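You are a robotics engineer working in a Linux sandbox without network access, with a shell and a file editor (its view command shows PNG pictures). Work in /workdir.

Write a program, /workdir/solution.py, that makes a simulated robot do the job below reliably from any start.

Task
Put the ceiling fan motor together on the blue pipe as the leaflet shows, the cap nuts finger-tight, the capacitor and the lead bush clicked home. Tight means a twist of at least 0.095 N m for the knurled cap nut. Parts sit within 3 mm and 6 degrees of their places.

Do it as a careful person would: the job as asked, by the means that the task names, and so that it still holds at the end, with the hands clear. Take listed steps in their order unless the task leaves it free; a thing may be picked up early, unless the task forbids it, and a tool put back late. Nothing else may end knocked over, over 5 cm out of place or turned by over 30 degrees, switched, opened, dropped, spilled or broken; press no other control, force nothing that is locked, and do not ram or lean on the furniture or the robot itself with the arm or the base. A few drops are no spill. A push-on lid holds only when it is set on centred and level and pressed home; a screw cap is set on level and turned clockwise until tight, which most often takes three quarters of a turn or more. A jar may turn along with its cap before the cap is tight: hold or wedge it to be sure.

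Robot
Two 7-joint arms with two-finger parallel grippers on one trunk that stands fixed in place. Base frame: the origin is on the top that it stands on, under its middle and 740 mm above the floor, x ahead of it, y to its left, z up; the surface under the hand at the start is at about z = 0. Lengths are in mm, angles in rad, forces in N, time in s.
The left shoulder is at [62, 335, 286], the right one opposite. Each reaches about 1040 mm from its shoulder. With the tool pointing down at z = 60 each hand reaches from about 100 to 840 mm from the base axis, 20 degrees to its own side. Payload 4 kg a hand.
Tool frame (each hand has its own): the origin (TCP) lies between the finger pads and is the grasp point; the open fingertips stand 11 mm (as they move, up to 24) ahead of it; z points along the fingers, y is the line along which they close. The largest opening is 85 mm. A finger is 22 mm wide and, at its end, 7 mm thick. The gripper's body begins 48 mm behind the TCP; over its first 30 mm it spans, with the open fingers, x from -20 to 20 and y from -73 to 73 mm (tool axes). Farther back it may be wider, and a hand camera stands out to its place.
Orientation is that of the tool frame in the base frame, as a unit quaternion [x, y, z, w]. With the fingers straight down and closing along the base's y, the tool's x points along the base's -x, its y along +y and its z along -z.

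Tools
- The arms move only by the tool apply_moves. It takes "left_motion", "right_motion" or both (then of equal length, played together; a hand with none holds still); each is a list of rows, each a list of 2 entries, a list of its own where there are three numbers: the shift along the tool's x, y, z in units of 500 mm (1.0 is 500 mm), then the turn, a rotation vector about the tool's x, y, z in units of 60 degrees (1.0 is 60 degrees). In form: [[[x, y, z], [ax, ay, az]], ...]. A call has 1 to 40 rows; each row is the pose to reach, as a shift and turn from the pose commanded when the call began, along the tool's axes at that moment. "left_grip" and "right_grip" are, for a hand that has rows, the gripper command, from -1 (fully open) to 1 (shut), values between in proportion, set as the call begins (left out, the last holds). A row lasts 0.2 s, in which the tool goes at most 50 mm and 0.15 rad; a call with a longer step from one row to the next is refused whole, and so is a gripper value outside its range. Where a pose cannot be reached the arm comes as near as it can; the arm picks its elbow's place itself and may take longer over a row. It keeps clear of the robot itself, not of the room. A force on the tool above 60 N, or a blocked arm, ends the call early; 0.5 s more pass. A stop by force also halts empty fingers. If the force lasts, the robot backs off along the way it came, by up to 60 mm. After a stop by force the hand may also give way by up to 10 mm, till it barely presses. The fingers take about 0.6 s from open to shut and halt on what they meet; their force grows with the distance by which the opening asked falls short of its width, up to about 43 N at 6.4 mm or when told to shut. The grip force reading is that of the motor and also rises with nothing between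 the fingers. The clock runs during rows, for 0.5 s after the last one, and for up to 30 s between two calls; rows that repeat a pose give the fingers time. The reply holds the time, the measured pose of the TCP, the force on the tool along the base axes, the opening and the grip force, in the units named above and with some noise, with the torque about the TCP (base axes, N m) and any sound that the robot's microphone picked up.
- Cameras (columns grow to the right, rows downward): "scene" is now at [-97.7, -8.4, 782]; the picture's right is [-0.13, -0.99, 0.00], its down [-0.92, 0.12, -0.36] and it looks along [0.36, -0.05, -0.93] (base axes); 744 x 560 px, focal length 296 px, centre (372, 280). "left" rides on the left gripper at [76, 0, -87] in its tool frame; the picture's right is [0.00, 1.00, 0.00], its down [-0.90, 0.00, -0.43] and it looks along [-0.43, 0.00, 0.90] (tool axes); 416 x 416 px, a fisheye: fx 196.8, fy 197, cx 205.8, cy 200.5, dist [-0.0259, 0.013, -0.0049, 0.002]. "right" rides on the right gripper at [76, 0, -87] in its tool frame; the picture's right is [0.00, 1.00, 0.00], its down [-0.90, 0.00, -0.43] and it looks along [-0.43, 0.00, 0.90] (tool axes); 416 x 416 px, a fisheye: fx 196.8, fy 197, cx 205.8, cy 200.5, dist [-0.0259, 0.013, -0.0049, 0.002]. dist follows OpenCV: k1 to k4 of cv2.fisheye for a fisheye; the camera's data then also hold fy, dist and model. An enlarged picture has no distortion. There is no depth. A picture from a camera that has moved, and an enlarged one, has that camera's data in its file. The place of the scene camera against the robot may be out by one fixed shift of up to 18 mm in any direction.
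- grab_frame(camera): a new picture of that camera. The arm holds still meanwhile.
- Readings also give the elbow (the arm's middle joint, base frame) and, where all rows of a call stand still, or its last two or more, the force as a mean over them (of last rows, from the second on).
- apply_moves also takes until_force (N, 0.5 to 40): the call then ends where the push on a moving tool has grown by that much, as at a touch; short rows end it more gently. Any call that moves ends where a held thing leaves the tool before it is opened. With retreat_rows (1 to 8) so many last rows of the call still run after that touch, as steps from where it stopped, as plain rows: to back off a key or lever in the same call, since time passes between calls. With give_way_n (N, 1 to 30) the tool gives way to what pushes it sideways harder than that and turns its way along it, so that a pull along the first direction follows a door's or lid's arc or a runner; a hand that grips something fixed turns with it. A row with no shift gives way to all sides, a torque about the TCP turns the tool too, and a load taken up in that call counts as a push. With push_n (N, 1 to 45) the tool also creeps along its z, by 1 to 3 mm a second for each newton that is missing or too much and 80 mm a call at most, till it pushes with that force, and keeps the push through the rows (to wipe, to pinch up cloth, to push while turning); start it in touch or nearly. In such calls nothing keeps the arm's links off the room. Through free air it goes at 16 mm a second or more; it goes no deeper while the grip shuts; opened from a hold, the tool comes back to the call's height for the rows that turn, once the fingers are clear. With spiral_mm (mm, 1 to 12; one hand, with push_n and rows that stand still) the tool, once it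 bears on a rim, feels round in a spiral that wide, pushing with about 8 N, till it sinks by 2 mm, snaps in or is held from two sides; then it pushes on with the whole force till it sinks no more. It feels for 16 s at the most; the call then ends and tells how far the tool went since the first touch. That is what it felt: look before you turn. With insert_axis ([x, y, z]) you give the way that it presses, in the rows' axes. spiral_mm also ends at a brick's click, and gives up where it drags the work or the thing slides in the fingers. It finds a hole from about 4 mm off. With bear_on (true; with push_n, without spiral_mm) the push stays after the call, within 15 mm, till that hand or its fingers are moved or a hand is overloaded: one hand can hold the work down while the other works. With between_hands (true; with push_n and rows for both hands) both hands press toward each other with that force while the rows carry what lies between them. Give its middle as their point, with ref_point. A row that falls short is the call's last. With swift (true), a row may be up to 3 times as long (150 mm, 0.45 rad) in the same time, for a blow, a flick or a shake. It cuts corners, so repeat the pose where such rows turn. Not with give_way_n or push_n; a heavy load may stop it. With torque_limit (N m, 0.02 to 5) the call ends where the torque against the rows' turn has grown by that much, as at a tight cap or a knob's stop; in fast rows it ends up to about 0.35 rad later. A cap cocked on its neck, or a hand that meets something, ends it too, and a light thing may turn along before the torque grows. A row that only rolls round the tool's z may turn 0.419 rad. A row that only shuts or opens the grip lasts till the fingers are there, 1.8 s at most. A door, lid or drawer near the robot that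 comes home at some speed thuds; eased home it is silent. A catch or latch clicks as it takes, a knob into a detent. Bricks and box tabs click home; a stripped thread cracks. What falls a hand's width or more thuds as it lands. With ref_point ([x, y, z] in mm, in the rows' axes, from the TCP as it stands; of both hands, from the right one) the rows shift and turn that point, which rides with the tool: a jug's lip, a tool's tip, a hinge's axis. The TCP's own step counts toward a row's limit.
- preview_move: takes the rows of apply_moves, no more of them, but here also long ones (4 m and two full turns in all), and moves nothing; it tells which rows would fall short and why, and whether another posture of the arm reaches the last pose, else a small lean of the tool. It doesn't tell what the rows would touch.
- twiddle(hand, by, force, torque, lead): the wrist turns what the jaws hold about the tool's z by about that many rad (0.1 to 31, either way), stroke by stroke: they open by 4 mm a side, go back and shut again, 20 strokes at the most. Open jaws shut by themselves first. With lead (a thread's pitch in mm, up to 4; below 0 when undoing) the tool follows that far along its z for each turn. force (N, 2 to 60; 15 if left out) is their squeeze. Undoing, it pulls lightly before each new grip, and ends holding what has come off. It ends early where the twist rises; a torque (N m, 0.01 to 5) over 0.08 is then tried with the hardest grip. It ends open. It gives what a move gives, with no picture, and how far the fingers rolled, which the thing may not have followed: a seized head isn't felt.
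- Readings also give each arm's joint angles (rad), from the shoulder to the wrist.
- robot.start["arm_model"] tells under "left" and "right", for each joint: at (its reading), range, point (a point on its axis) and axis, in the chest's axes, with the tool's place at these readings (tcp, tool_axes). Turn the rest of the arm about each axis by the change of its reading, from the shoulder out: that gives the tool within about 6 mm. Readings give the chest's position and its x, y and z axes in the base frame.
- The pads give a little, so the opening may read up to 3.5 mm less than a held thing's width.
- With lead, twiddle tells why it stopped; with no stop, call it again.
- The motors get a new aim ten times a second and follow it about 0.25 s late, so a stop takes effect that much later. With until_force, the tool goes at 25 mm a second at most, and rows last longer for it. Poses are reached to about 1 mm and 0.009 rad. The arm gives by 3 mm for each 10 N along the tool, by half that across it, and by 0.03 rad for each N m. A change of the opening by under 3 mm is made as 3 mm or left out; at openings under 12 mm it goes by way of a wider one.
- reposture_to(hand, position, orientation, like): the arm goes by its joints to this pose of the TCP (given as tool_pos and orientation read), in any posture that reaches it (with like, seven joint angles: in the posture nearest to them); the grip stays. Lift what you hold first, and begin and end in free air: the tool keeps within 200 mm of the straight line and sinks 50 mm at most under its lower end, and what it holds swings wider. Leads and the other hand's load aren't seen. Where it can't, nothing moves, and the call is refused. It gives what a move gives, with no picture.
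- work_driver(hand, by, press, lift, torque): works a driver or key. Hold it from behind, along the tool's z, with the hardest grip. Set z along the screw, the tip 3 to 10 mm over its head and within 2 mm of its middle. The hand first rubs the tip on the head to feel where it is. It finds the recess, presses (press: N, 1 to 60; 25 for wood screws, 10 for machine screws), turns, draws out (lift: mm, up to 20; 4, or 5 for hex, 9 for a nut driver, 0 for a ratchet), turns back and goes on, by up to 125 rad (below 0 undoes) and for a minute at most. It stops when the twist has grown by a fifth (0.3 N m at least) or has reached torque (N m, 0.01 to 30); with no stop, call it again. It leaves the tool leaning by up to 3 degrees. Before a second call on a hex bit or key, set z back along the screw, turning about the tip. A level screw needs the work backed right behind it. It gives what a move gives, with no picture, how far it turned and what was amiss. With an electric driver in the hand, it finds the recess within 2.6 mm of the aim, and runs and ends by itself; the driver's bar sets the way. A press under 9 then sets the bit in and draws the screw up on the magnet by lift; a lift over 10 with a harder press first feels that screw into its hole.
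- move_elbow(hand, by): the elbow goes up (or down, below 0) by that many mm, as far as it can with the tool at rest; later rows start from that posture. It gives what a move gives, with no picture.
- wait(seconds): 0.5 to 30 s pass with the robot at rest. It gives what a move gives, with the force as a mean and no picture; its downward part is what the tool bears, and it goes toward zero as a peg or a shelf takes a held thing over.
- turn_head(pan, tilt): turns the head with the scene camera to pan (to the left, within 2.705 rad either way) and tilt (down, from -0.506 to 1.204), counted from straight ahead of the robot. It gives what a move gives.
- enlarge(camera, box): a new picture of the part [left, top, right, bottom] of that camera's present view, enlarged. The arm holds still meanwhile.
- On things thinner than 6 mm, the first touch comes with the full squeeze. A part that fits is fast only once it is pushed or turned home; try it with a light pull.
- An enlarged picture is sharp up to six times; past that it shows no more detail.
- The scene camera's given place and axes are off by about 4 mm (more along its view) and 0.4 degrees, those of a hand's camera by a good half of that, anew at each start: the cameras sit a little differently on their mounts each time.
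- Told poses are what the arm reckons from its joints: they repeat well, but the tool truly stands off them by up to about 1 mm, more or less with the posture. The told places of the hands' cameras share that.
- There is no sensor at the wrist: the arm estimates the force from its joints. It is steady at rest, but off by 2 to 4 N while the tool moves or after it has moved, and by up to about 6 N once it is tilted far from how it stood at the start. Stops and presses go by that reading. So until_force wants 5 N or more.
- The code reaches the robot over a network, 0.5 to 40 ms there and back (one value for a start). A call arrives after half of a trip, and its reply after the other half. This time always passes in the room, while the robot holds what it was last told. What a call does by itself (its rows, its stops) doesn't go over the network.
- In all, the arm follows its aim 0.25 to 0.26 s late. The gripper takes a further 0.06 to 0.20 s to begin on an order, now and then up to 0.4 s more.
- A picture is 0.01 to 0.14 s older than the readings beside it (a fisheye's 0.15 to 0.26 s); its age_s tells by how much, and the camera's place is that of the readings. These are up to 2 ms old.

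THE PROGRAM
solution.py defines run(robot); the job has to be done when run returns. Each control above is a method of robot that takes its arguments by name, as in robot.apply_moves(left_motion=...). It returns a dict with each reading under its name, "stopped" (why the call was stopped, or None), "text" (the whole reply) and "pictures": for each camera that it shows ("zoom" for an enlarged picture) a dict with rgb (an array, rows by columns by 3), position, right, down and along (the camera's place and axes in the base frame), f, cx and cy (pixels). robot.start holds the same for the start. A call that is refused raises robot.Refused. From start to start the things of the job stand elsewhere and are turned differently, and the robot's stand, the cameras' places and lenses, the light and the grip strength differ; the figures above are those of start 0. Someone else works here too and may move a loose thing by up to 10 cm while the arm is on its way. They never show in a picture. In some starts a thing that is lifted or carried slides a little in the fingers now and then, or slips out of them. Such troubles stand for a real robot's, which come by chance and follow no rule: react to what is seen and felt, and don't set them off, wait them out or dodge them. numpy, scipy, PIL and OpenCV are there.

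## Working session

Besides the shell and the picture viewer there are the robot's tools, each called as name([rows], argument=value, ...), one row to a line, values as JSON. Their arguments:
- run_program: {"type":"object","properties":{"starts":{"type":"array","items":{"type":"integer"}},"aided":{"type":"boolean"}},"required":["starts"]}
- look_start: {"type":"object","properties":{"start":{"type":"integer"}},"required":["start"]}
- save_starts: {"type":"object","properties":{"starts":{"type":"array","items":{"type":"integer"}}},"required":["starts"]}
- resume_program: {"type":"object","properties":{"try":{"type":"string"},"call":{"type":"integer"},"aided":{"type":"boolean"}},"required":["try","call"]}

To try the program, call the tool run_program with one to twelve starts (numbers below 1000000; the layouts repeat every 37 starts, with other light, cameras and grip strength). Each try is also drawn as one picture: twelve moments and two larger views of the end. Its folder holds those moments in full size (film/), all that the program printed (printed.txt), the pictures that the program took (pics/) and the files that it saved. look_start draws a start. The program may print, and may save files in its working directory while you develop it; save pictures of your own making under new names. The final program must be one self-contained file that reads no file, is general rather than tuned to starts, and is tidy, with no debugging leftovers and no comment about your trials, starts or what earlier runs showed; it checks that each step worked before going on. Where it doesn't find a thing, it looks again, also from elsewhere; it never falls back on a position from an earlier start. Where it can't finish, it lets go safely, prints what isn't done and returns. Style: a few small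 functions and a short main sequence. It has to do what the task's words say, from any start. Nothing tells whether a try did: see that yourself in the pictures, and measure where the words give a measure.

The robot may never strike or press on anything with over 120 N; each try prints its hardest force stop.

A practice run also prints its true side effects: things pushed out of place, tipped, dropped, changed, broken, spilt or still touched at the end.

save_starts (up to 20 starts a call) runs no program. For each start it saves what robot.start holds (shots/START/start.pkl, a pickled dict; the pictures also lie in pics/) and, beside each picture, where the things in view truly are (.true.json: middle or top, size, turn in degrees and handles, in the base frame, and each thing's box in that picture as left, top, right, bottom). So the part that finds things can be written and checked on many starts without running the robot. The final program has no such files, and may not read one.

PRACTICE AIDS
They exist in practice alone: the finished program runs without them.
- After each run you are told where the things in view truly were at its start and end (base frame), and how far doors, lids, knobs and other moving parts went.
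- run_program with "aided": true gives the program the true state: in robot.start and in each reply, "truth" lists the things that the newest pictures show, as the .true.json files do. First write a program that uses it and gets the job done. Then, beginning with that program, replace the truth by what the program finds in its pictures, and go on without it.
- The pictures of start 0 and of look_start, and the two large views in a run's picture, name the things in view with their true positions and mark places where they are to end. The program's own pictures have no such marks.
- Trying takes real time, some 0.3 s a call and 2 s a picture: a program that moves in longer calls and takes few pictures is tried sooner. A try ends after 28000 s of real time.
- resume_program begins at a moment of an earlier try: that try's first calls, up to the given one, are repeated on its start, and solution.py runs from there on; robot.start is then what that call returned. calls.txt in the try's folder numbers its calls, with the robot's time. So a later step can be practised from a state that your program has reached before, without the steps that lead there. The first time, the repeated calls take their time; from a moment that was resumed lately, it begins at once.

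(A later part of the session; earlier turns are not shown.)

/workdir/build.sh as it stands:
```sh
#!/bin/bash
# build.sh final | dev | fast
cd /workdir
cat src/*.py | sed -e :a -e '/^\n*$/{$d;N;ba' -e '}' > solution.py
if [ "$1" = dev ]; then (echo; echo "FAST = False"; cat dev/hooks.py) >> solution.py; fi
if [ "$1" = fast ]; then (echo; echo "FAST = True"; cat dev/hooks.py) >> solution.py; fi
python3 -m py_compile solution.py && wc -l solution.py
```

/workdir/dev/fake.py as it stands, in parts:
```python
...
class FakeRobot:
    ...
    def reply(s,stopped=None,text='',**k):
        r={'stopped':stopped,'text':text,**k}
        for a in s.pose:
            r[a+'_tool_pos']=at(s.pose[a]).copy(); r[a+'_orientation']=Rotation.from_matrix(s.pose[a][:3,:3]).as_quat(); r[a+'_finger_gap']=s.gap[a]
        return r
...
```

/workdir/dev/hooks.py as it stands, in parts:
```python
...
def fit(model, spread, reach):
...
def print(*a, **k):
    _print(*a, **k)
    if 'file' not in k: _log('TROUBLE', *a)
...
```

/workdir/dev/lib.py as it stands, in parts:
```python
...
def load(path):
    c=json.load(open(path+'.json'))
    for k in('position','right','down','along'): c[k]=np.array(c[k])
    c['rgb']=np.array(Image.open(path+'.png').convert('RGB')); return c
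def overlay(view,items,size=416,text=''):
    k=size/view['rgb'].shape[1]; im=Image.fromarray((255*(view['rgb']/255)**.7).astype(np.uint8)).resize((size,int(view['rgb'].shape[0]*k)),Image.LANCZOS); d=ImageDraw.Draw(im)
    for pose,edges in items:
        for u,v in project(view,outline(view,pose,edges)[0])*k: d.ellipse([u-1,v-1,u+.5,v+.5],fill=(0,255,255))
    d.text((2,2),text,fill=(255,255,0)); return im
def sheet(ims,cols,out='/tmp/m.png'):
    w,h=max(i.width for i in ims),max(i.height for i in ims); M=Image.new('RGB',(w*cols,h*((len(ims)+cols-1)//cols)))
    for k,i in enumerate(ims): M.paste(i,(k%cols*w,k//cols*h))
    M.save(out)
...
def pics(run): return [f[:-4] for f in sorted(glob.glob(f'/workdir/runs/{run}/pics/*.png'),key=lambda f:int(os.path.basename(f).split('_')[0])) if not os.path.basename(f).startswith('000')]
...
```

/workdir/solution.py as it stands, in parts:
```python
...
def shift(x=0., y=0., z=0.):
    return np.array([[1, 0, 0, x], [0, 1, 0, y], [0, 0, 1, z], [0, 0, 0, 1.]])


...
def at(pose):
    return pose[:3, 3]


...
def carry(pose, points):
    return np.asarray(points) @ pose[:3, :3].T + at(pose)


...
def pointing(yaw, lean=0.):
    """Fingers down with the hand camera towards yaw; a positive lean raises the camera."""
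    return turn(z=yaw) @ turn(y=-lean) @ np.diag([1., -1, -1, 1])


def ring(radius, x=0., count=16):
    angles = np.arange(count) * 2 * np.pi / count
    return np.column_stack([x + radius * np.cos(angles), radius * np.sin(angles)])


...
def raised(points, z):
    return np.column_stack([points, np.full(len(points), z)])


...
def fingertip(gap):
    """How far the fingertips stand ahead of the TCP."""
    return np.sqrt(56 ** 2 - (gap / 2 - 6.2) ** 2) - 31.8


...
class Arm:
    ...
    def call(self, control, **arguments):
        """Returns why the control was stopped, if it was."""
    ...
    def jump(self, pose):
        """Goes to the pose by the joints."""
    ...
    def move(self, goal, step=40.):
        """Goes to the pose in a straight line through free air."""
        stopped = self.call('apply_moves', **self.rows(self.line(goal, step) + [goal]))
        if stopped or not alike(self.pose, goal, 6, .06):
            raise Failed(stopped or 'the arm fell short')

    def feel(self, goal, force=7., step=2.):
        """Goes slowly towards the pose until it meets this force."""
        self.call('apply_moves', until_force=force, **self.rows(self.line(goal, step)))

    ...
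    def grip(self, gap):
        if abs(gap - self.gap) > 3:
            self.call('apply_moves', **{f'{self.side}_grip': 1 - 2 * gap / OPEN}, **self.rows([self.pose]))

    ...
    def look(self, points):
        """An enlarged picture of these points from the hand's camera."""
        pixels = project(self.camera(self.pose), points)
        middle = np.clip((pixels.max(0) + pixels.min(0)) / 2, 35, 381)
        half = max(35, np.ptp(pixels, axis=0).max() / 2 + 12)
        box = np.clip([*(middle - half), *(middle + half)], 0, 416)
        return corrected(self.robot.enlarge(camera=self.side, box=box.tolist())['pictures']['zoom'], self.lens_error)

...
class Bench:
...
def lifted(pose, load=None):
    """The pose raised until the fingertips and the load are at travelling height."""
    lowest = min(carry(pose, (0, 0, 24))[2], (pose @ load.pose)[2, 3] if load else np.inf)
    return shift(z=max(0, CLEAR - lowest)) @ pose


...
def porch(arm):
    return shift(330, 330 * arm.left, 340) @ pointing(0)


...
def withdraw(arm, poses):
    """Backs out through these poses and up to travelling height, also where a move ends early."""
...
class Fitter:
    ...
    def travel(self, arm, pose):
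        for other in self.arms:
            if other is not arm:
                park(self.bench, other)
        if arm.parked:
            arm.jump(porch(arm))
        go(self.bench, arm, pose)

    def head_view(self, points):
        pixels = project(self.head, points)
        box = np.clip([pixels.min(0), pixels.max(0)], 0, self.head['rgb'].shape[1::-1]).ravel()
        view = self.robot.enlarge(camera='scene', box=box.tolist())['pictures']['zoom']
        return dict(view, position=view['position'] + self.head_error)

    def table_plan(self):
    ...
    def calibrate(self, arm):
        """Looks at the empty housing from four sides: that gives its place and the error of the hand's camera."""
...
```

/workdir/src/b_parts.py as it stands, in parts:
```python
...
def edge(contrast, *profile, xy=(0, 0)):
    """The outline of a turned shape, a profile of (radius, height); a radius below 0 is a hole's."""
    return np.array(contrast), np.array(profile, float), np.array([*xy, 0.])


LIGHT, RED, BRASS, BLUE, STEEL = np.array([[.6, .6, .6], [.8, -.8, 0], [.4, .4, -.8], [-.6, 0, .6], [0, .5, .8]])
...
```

View /tmp/m.png

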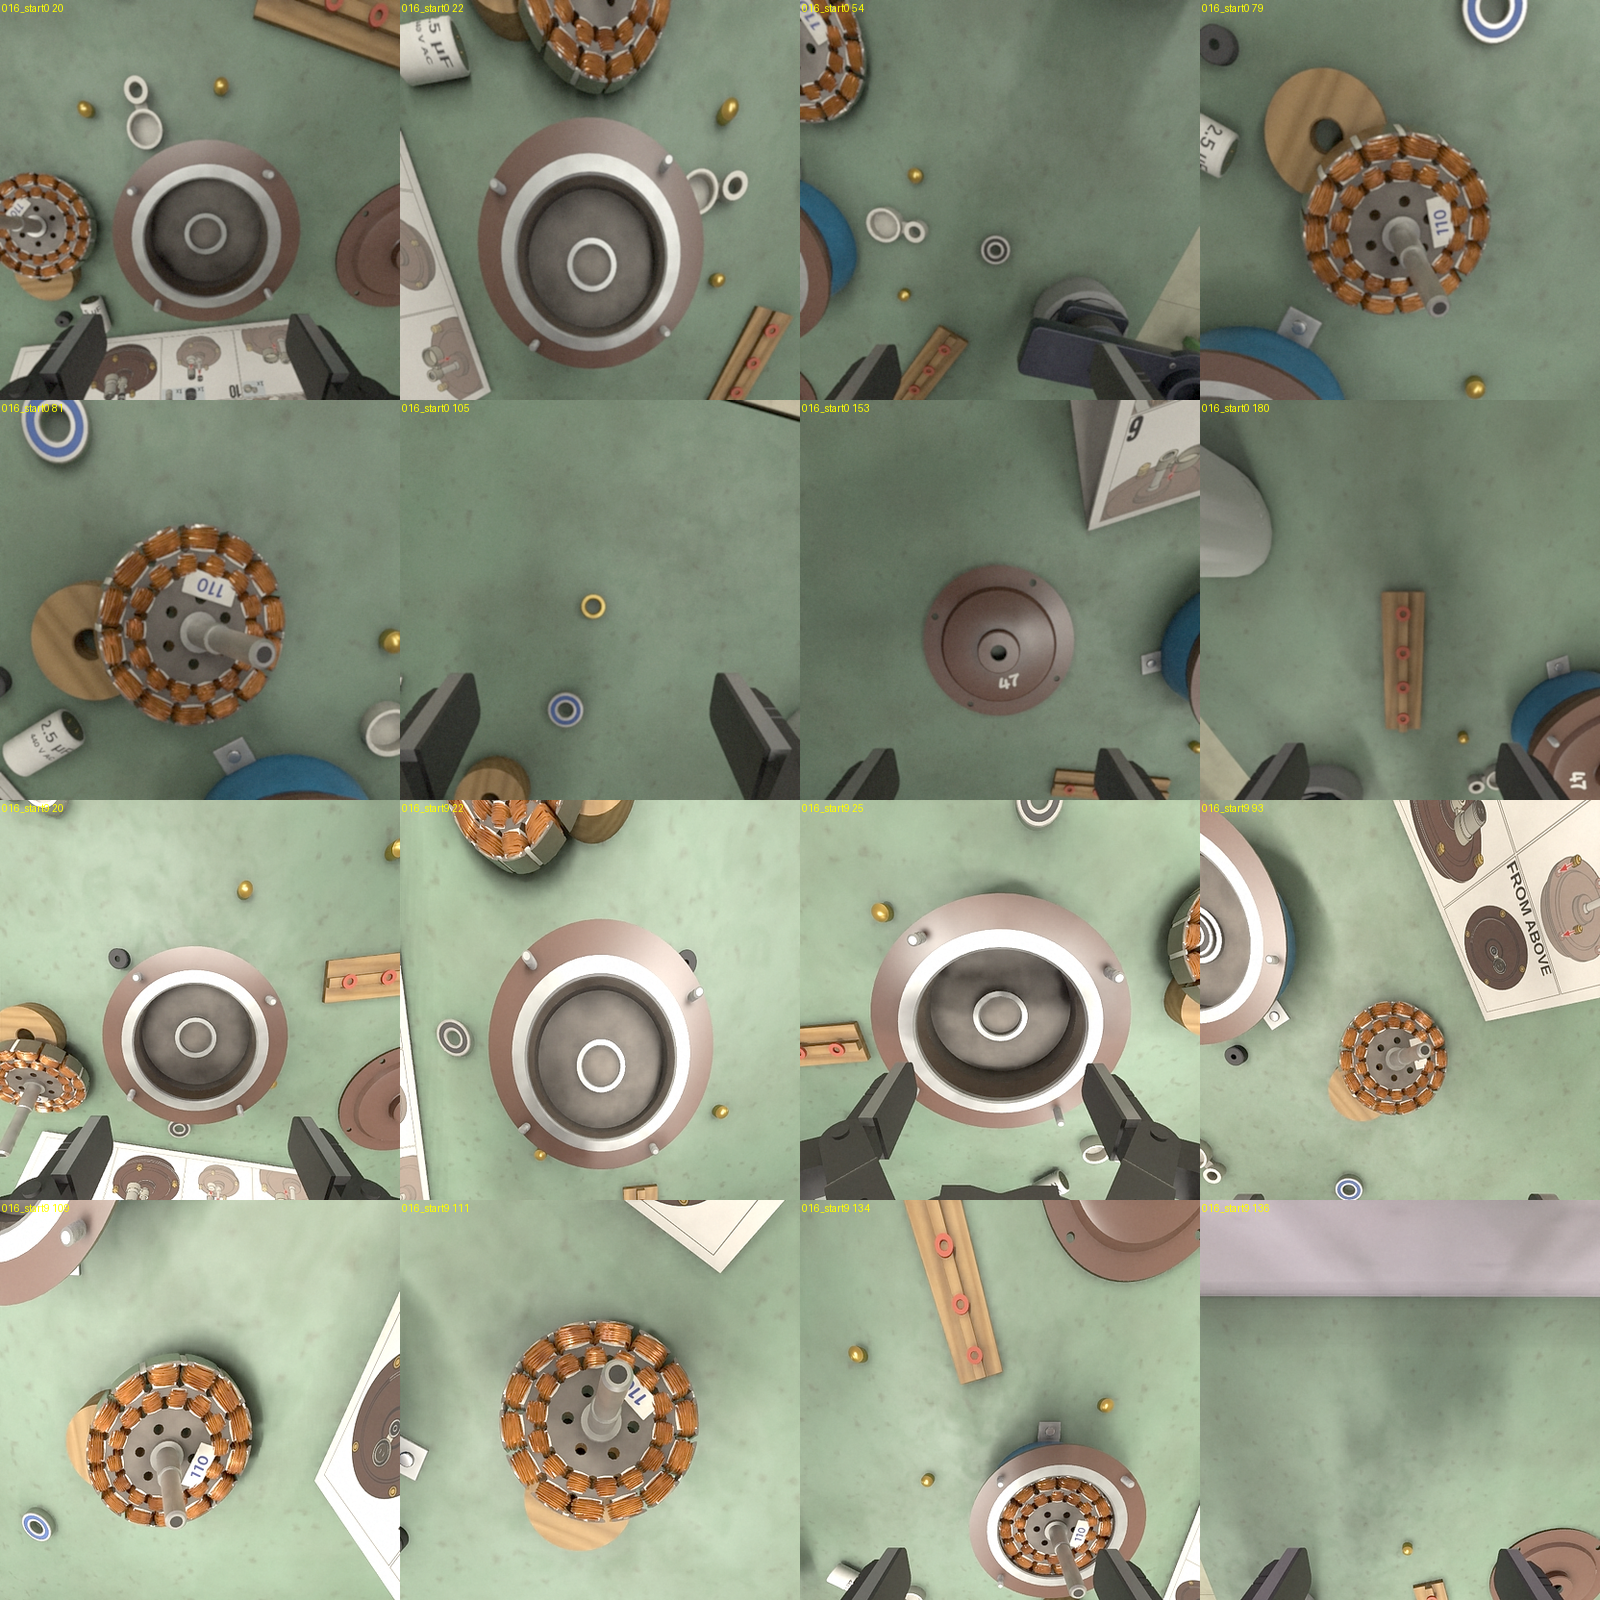

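```bash
cd /workdir && ./build.sh final >/dev/null && cat >> solution.py <<'EOF'


import pickle
def run(robot):
    seen = {}
    class R:
        Refused = robot.Refused
        def __getattr__(s, n):
            def f(**k):
                r = getattr(robot, n)(**k)
                for t in r.get('truth') or []:
                    if 'centre' in t: seen.setdefault((t['name'], round(t['centre'][0] / 9), round(t['centre'][1] / 9)), (t, stage))
                return r
            return f
    stage = 'head'
    f = Fitter(R())
    f.bench = Bench(f.table_plan())
    stage = 'strips'
    for arm in f.arms:
        f.travel(arm, porch(arm))
        arm.jump(shift(300, 420 * arm.left, 260) @ pointing(0, -.1))
        arm.look(raised(np.array([150, 440 * arm.left]) + ring(170), 0))
    arm = f.arms[0]
    f.calibrate(arm)
    H = f.bench.housing.pose
    stage = 'behind'
    f.travel(arm, shift(*at(H)[:2] + (90, 0), 230) @ pointing(0)); arm.look(raised(at(H)[:2] + (110, 0) + ring(130), 0))
    pose = shift(*at(H)[:2], 45 + fingertip(42)) @ pointing(0)
    f.travel(arm, lifted(pose))
    arm.grip(54)
    arm.move(shift(z=50) @ pose); arm.feel(pose, 8, 3); arm.grip(0)
    log = ['gap %.1f z %.1f' % (arm.gap, arm.pose[2, 3])]
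    arm.move(shift(z=60) @ arm.pose, 5); arm.call('wait', seconds=1); log.append(str((arm.gap, arm.reply['left_ft_force'])))
    arm.move(shift(z=110) @ arm.pose, 15)
    up = arm.pose
    arm.move(shift(0, 210, 0) @ arm.pose, 15); arm.call('wait', seconds=1); log.append(str((arm.gap, arm.reply['left_ft_force'])))
    stage = 'pipe'
    f.head_view(carry(H, raised(ring(110), 40)))
    r = f.arms[1]
    r.jump(porch(r)); r.jump(shift(*at(H)[:2] + (0, -80), 200) @ pointing(np.pi / 2, .2)); r.look(carry(H, raised(ring(90), 20)))
    r.jump(porch(r))
    arm.move(up, 15); arm.move(shift(z=50) @ pose, 15); arm.feel(shift(z=-3) @ pose, 15, 2); log.append('back z %.1f' % arm.pose[2, 3]); arm.grip(54); withdraw(arm, [])
    open('log.txt', 'w').write('\n'.join(log + ['%s %s %s' % (t['name'], t['centre'], s) for t, s in seen.values()]))
EOF
```

```text
(no output)
```

run_program(starts=[0,9,2,8], aided=true)

```text
start 0: the program ran to its end; ended at 136 s after 61 calls; force stops 0; side effects: none; picture: runs/017_start0/film.png
truly, at the start (base frame, mm): black-sealed bearing middle [115.0, -56.0, 5.0], turned -91.0 degrees; rewound fan stator middle [302.0, -177.0, 62.0], turned -136.0 degrees; brass spacer middle [323.0, -408.0, 5.0], turned 39.0 degrees; blue-sealed bearing middle [323.0, -303.0, 6.0], turned 82.0 degrees; brown top cover middle [396.0, 238.0, 12.0], turned -87.0 degrees; red fibre washer middle [189.0, 195.0, 17.0], turned -111.0 degrees; red fibre washer middle [175.0, 157.0, 17.0], turned -111.0 degrees; red fibre washer middle [161.0, 120.0, 17.0], turned -111.0 degrees; red fibre washer middle [146.0, 83.0, 17.0], turned -111.0 degrees; capacitor clip middle [221.0, -53.0, 8.0], turned 3.0 degrees; knurled cap nut middle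 [148.0, 417.0, 8.0], turned -70.0 degrees; knurled cap nut middle [207.0, 24.0, 8.0], turned 130.0 degrees; knurled cap nut middle [210.0, -107.0, 8.0], turned 166.0 degrees; white running capacitor middle [439.0, -162.0, 14.0], turned 95.0 degrees; black lead bush middle [445.0, -212.0, 7.0], turned -7.0 degrees; motor leaflet middle [581.0, -81.0, 133.0], turned -89.0 degrees
truly, at the end (base frame, mm): black-sealed bearing middle [115.0, -56.0, 5.0], turned -91.0 degrees; rewound fan stator middle [302.0, -177.0, 62.0], turned -136.0 degrees; brass spacer middle [323.0, -408.0, 5.0], turned 39.0 degrees; blue-sealed bearing middle [323.0, -303.0, 6.0], turned 82.0 degrees; brown top cover middle [396.0, 238.0, 12.0], turned -87.0 degrees; red fibre washer middle [189.0, 195.0, 17.0], turned -111.0 degrees; red fibre washer middle [175.0, 157.0, 17.0], turned -111.0 degrees; red fibre washer middle [161.0, 120.0, 17.0], turned -111.0 degrees; red fibre washer middle [146.0, 83.0, 17.0], turned -111.0 degrees; capacitor clip middle [221.0, -53.0, 8.0], turned 3.0 degrees; knurled cap nut middle [148.0, 417.0, 8.0], turned -70.0 degrees; knurled cap nut middle [300.0, -41.0, 8.0], turned -28.0 degrees; knurled cap nut middle [207.0, 24.0, 8.0], turned 130.0 degrees; knurled cap nut middle [210.0, -107.0, 8.0], turned 166.0 degrees; white running capacitor middle [439.0, -162.0, 14.0], turned 95.0 degrees; black lead bush middle [445.0, -212.0, 7.0], turned -7.0 degrees

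start 9: the program ran to its end; ended at 136 s after 61 calls; force stops 0; side effects: none; picture: runs/017_start9/film.png
truly, at the start (base frame, mm): black-sealed bearing middle [531.0, 94.0, 5.0], turned -133.0 degrees; rewound fan stator middle [484.0, -75.0, 64.0], turned -20.0 degrees; blue-sealed bearing middle [336.0, -197.0, 6.0], turned -15.0 degrees; brown top cover middle [442.0, 387.0, 12.0], turned -89.0 degrees; red fibre washer middle [275.0, 362.0, 17.0], turned -75.0 degrees; red fibre washer middle [286.0, 323.0, 17.0], turned -75.0 degrees; red fibre washer middle [297.0, 285.0, 17.0], turned -75.0 degrees; red fibre washer middle [307.0, 246.0, 17.0], turned -75.0 degrees; capacitor clip middle [205.0, -74.0, 8.0], turned 94.0 degrees; knurled cap nut middle [240.0, 442.0, 8.0], turned 127.0 degrees; knurled cap nut middle [247.0, 120.0, 8.0], turned 90.0 degrees; knurled cap nut middle [194.0, 247.0, 8.0], turned -54.0 degrees; white running capacitor middle [124.0, -23.0, 14.0], turned 53.0 degrees; black lead bush middle [326.0, 4.0, 7.0], turned 34.0 degrees; studded rotor housing middle [385.0, 95.0, 68.0], turned -90.0 degrees; stator rest middle [423.0, -92.0, 13.0], turned -82.0 degrees
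truly, at the end (base frame, mm): black-sealed bearing middle [531.0, 94.0, 5.0], turned -133.0 degrees; rewound fan stator middle [484.0, -75.0, 64.0], turned -20.0 degrees; brass spacer middle [395.0, 88.0, 5.0], turned 100.0 degrees; blue-sealed bearing middle [336.0, -197.0, 6.0], turned -15.0 degrees; brown top cover middle [442.0, 387.0, 12.0], turned -89.0 degrees; capacitor clip middle [205.0, -74.0, 8.0], turned 94.0 degrees; knurled cap nut middle [240.0, 442.0, 8.0], turned 127.0 degrees; knurled cap nut middle [247.0, 120.0, 8.0], turned 90.0 degrees; knurled cap nut middle [194.0, 247.0, 8.0], turned -54.0 degrees; knurled cap nut middle [440.0, 202.0, 8.0], turned 48.0 degrees; white running capacitor middle [124.0, -23.0, 14.0], turned 53.0 degrees; black lead bush middle [326.0, 4.0, 7.0], turned 34.0 degrees; studded rotor housing middle [384.0, 95.0, 68.0], turned -90.0 degrees; stator rest middle [423.0, -92.0, 13.0], turned -82.0 degrees; motor leaflet middle [672.0, 110.0, 133.0], turned -92.0 degrees; washer rest middle [291.0, 304.0, 8.0], turned -75.0 degrees

start 2: the program crashed; ended at 106 s after 49 calls; force stops 0; side effects: none; picture: runs/017_start2/film.png
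truly, at the start (base frame, mm): black-sealed bearing middle [235.0, 165.0, 5.0], turned -121.0 degrees; rewound fan stator middle [357.0, -85.0, 63.0], turned 10.0 degrees; blue-sealed bearing middle [514.0, 8.0, 6.0], turned 68.0 degrees; brown top cover middle [470.0, 454.0, 12.0], turned 86.0 degrees; red fibre washer middle [339.0, 496.0, 17.0], turned -90.0 degrees; red fibre washer middle [339.0, 456.0, 17.0], turned -90.0 degrees; red fibre washer middle [338.0, 416.0, 17.0], turned -90.0 degrees; red fibre washer middle [338.0, 376.0, 17.0], turned -90.0 degrees; capacitor clip middle [185.0, 32.0, 8.0], turned 59.0 degrees; knurled cap nut middle [309.0, 243.0, 8.0], turned -140.0 degrees; knurled cap nut middle [287.0, 287.0, 8.0], turned 124.0 degrees; knurled cap nut middle [386.0, 283.0, 8.0], turned 96.0 degrees; white running capacitor middle [199.0, -60.0, 14.0], turned -18.0 degrees; black lead bush middle [508.0, 189.0, 7.0], turned 168.0 degrees; studded rotor housing middle [385.0, 145.0, 68.0], turned -90.0 degrees; washer rest middle [338.0, 436.0, 8.0], turned -90.0 degrees
truly, at the end (base frame, mm): black-sealed bearing middle [235.0, 165.0, 5.0], turned -121.0 degrees; rewound fan stator middle [357.0, -85.0, 63.0], turned 10.0 degrees; blue-sealed bearing middle [514.0, 8.0, 6.0], turned 68.0 degrees; brown top cover middle [470.0, 454.0, 12.0], turned 86.0 degrees; red fibre washer middle [339.0, 496.0, 17.0], turned -90.0 degrees; red fibre washer middle [339.0, 456.0, 17.0], turned -90.0 degrees; red fibre washer middle [338.0, 416.0, 17.0], turned -90.0 degrees; red fibre washer middle [338.0, 376.0, 17.0], turned -90.0 degrees; capacitor clip middle [185.0, 32.0, 8.0], turned 59.0 degrees; knurled cap nut middle [309.0, 243.0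, 8.0], turned -140.0 degrees; knurled cap nut middle [287.0, 287.0, 8.0], turned 124.0 degrees; knurled cap nut middle [478.0, 257.0, 8.0], turned -174.0 degrees; knurled cap nut middle [386.0, 283.0, 8.0], turned 96.0 degrees; white running capacitor middle [199.0, -60.0, 14.0], turned -18.0 degrees; black lead bush middle [508.0, 189.0, 7.0], turned 168.0 degrees; studded rotor housing middle [386.0, 145.0, 68.0], turned -89.0 degrees
Traceback (most recent call last):
  File "solution.py", line 1249, in run
    arm.move(shift(z=110) @ arm.pose, 15)
    ~~~~~~~~^^^^^^^^^^^^^^^^^^^^^^^^^^^^^
  File "solution.py", line 519, in move
    raise Failed(stopped or 'the arm fell short')
<run_path>.Failed: stopped in row 8 (left hand): the held thing left the tool; the commanded pose is now the measured one

start 8: the program ran to its end; ended at 136 s after 61 calls; force stops 0; side effects: none; picture: runs/017_start8/film.png
truly, at the start (base frame, mm): black-sealed bearing middle [246.0, -275.0, 5.0], turned 90.0 degrees; rewound fan stator middle [250.0, -110.0, 59.0], turned -131.0 degrees; blue-sealed bearing middle [247.0, 17.0, 6.0], turned 58.0 degrees; brown top cover middle [421.0, 328.0, 12.0], turned 3.0 degrees; red fibre washer middle [228.0, 311.0, 17.0], turned -90.0 degrees; red fibre washer middle [228.0, 271.0, 17.0], turned -90.0 degrees; red fibre washer middle [228.0, 231.0, 17.0], turned -90.0 degrees; red fibre washer middle [228.0, 191.0, 17.0], turned -90.0 degrees; capacitor clip middle [468.0, -332.0, 8.0], turned 151.0 degrees; knurled cap nut middle [440.0, 465.0, 8.0], turned -163.0 degrees; knurled cap nut middle [162.0, 46.0, 8.0], turned -33.0 degrees; white running capacitor middle [394.0, -244.0, 14.0], turned -133.0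 degrees; black lead bush middle [302.0, -299.0, 7.0], turned -90.0 degrees; studded rotor housing middle [335.0, 95.0, 68.0], turned -90.0 degrees; motor leaflet middle [625.0, 167.0, 133.0], turned -90.0 degrees; stator rest middle [375.0, -105.0, 13.0], turned -90.0 degrees
truly, at the end (base frame, mm): black-sealed bearing middle [246.0, -275.0, 5.0], turned 90.0 degrees; rewound fan stator middle [250.0, -110.0, 59.0], turned -131.0 degrees; blue-sealed bearing middle [247.0, 17.0, 6.0], turned 58.0 degrees; brown top cover middle [421.0, 328.0, 12.0], turned 3.0 degrees; red fibre washer middle [228.0, 311.0, 17.0], turned -90.0 degrees; red fibre washer middle [228.0, 191.0, 17.0], turned -90.0 degrees; capacitor clip middle [468.0, -332.0, 8.0], turned 151.0 degrees; knurled cap nut middle [440.0, 465.0, 8.0], turned -163.0 degrees; knurled cap nut middle [162.0, 46.0, 8.0], turned -33.0 degrees; knurled cap nut middle [382.0, 195.0, 8.0], turned 90.0 degrees; knurled cap nut middle [449.0, 88.0, 8.0], turned -146.0 degrees; white running capacitor middle [394.0, -244.0, 14.0], turned -133.0 degrees; black lead bush middle [302.0, -299.0, 7.0], turned -90.0 degrees; studded rotor housing middle [335.0, 95.0, 68.0], turned -90.0 degrees; washer rest middle [228.0, 251.0, 8.0], turned -90.0 degrees; stator rest middle [375.0, -105.0, 13.0], turned -90.0 degrees
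```

```bash
cd /workdir; for s in 0 9 8; do echo == $s; head -4 runs/017_start$s/log.txt; grep -E 'nut|spacer' runs/017_start$s/log.txt; done; python3 - <<'EOF'
exec(open('/workdir/dev/lib.py').read())
ims=[]
for s in 0,9,8:
    P=pics(f'017_start{s}')
    for p in P[-2:]+P[9:11]: ims.append(overlay(load(p),[],420,f'{s} {os.path.basename(p)}'))
sheet(ims,4)
EOF
```

```text
== 0
gap 42.0 z 66.8
(42.0, [-1.5, 0.3, -12.1])
(42.0, [-0.8, -1.3, -11.9])
back z 66.9
brass spacer [323.0, -408.0, 5.0] head
knurled cap nut [148.0, 417.0, 8.0] head
knurled cap nut [207.0, 24.0, 8.0] head
knurled cap nut [210.0, -107.0, 8.0] head
knurled cap nut [300.0, -41.0, 8.0] pipe
== 9
gap 41.9 z 68.3
(41.9, [-0.3, 0.4, -10.9])
(41.9, [0.2, -0.4, -10.5])
back z 68.3
knurled cap nut [240.0, 442.0, 8.0] head
knurled cap nut [247.0, 120.0, 8.0] head
knurled cap nut [194.0, 247.0, 8.0] head
knurled cap nut [440.0, 202.0, 8.0] head
brass spacer [395.0, 88.0, 5.0] pipe
== 8
gap 41.9 z 67.8
(41.9, [-0.2, 0.6, -11.1])
(41.9, [0.6, -0.5, -10.8])
back z 68.1
knurled cap nut [440.0, 465.0, 8.0] head
knurled cap nut [162.0, 46.0, 8.0] head
knurled cap nut [382.0, 195.0, 8.0] head
brass spacer [299.0, -96.0, 5.0] strips
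knurled cap nut [449.0, 88.0, 8.0] strips
```

View /tmp/m.png

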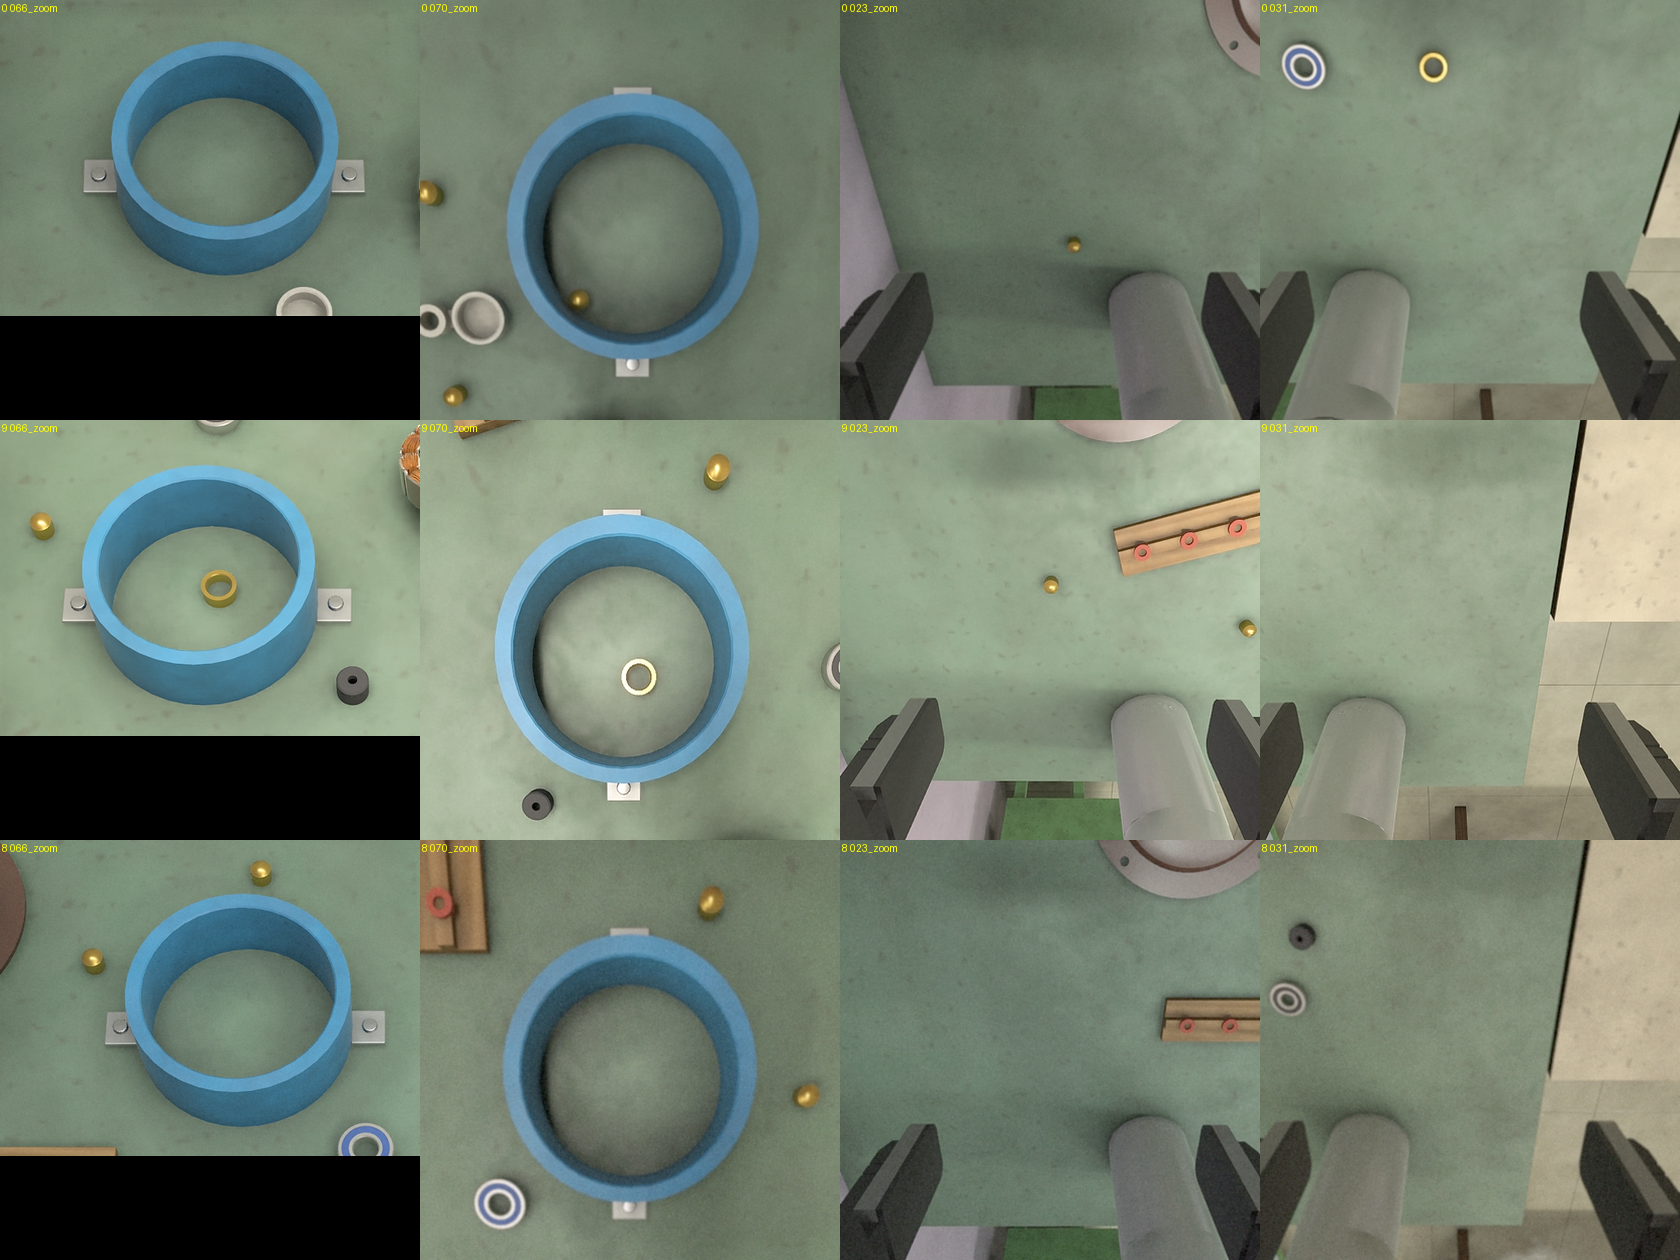

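```bash
cd /workdir && python3 - <<'EOF'
exec(open('/workdir/dev/lib.py').read())
ims=[]
PIPE=np.array([-.8,.3,.5])
for s,H in ((0,(335,-5)),(9,(385,95)),(8,(335,95))):
    P=pics(f'017_start{s}'); V=[load(p) for p in P[-2:]]
    def model(x):
        ro,ri,h=69+x[0],59+x[1],70+x[2]
        e1=(edge(PIPE,(ro,0),(ro,h)),edge(LIGHT,(-ri,h)) if 0 else edge(-LIGHT,(ri,h)),edge(-PIPE,(-ri,0),(-ri,h)))
        return [(V[0],shift(H[0]+x[3],H[1]+x[4],x[7]),e1),(V[1],shift(H[0]+x[5],H[1]+x[6],x[8]),e1)]
    x,q=fit(model,(5,5,10,8,8,2,2,5,1.5),8); print(s,x,q)
    ims+=[overlay(v,[(p,e)],600) for v,p,e in model(x)]
sheet(ims[:4],2)
EOF
```

```text
0 [  0.12   0.28 -22.01   4.24  -8.29  -0.58   1.26  -2.23   0.74] 0.8583333333333333
9 [  0.57   0.7  -21.15   4.75   5.64  -1.31  -0.17  -5.99   1.71] 0.85
8 [  0.98   0.89 -21.56   3.02  -3.38   0.71   1.34  -1.96   0.6 ] 0.5
```

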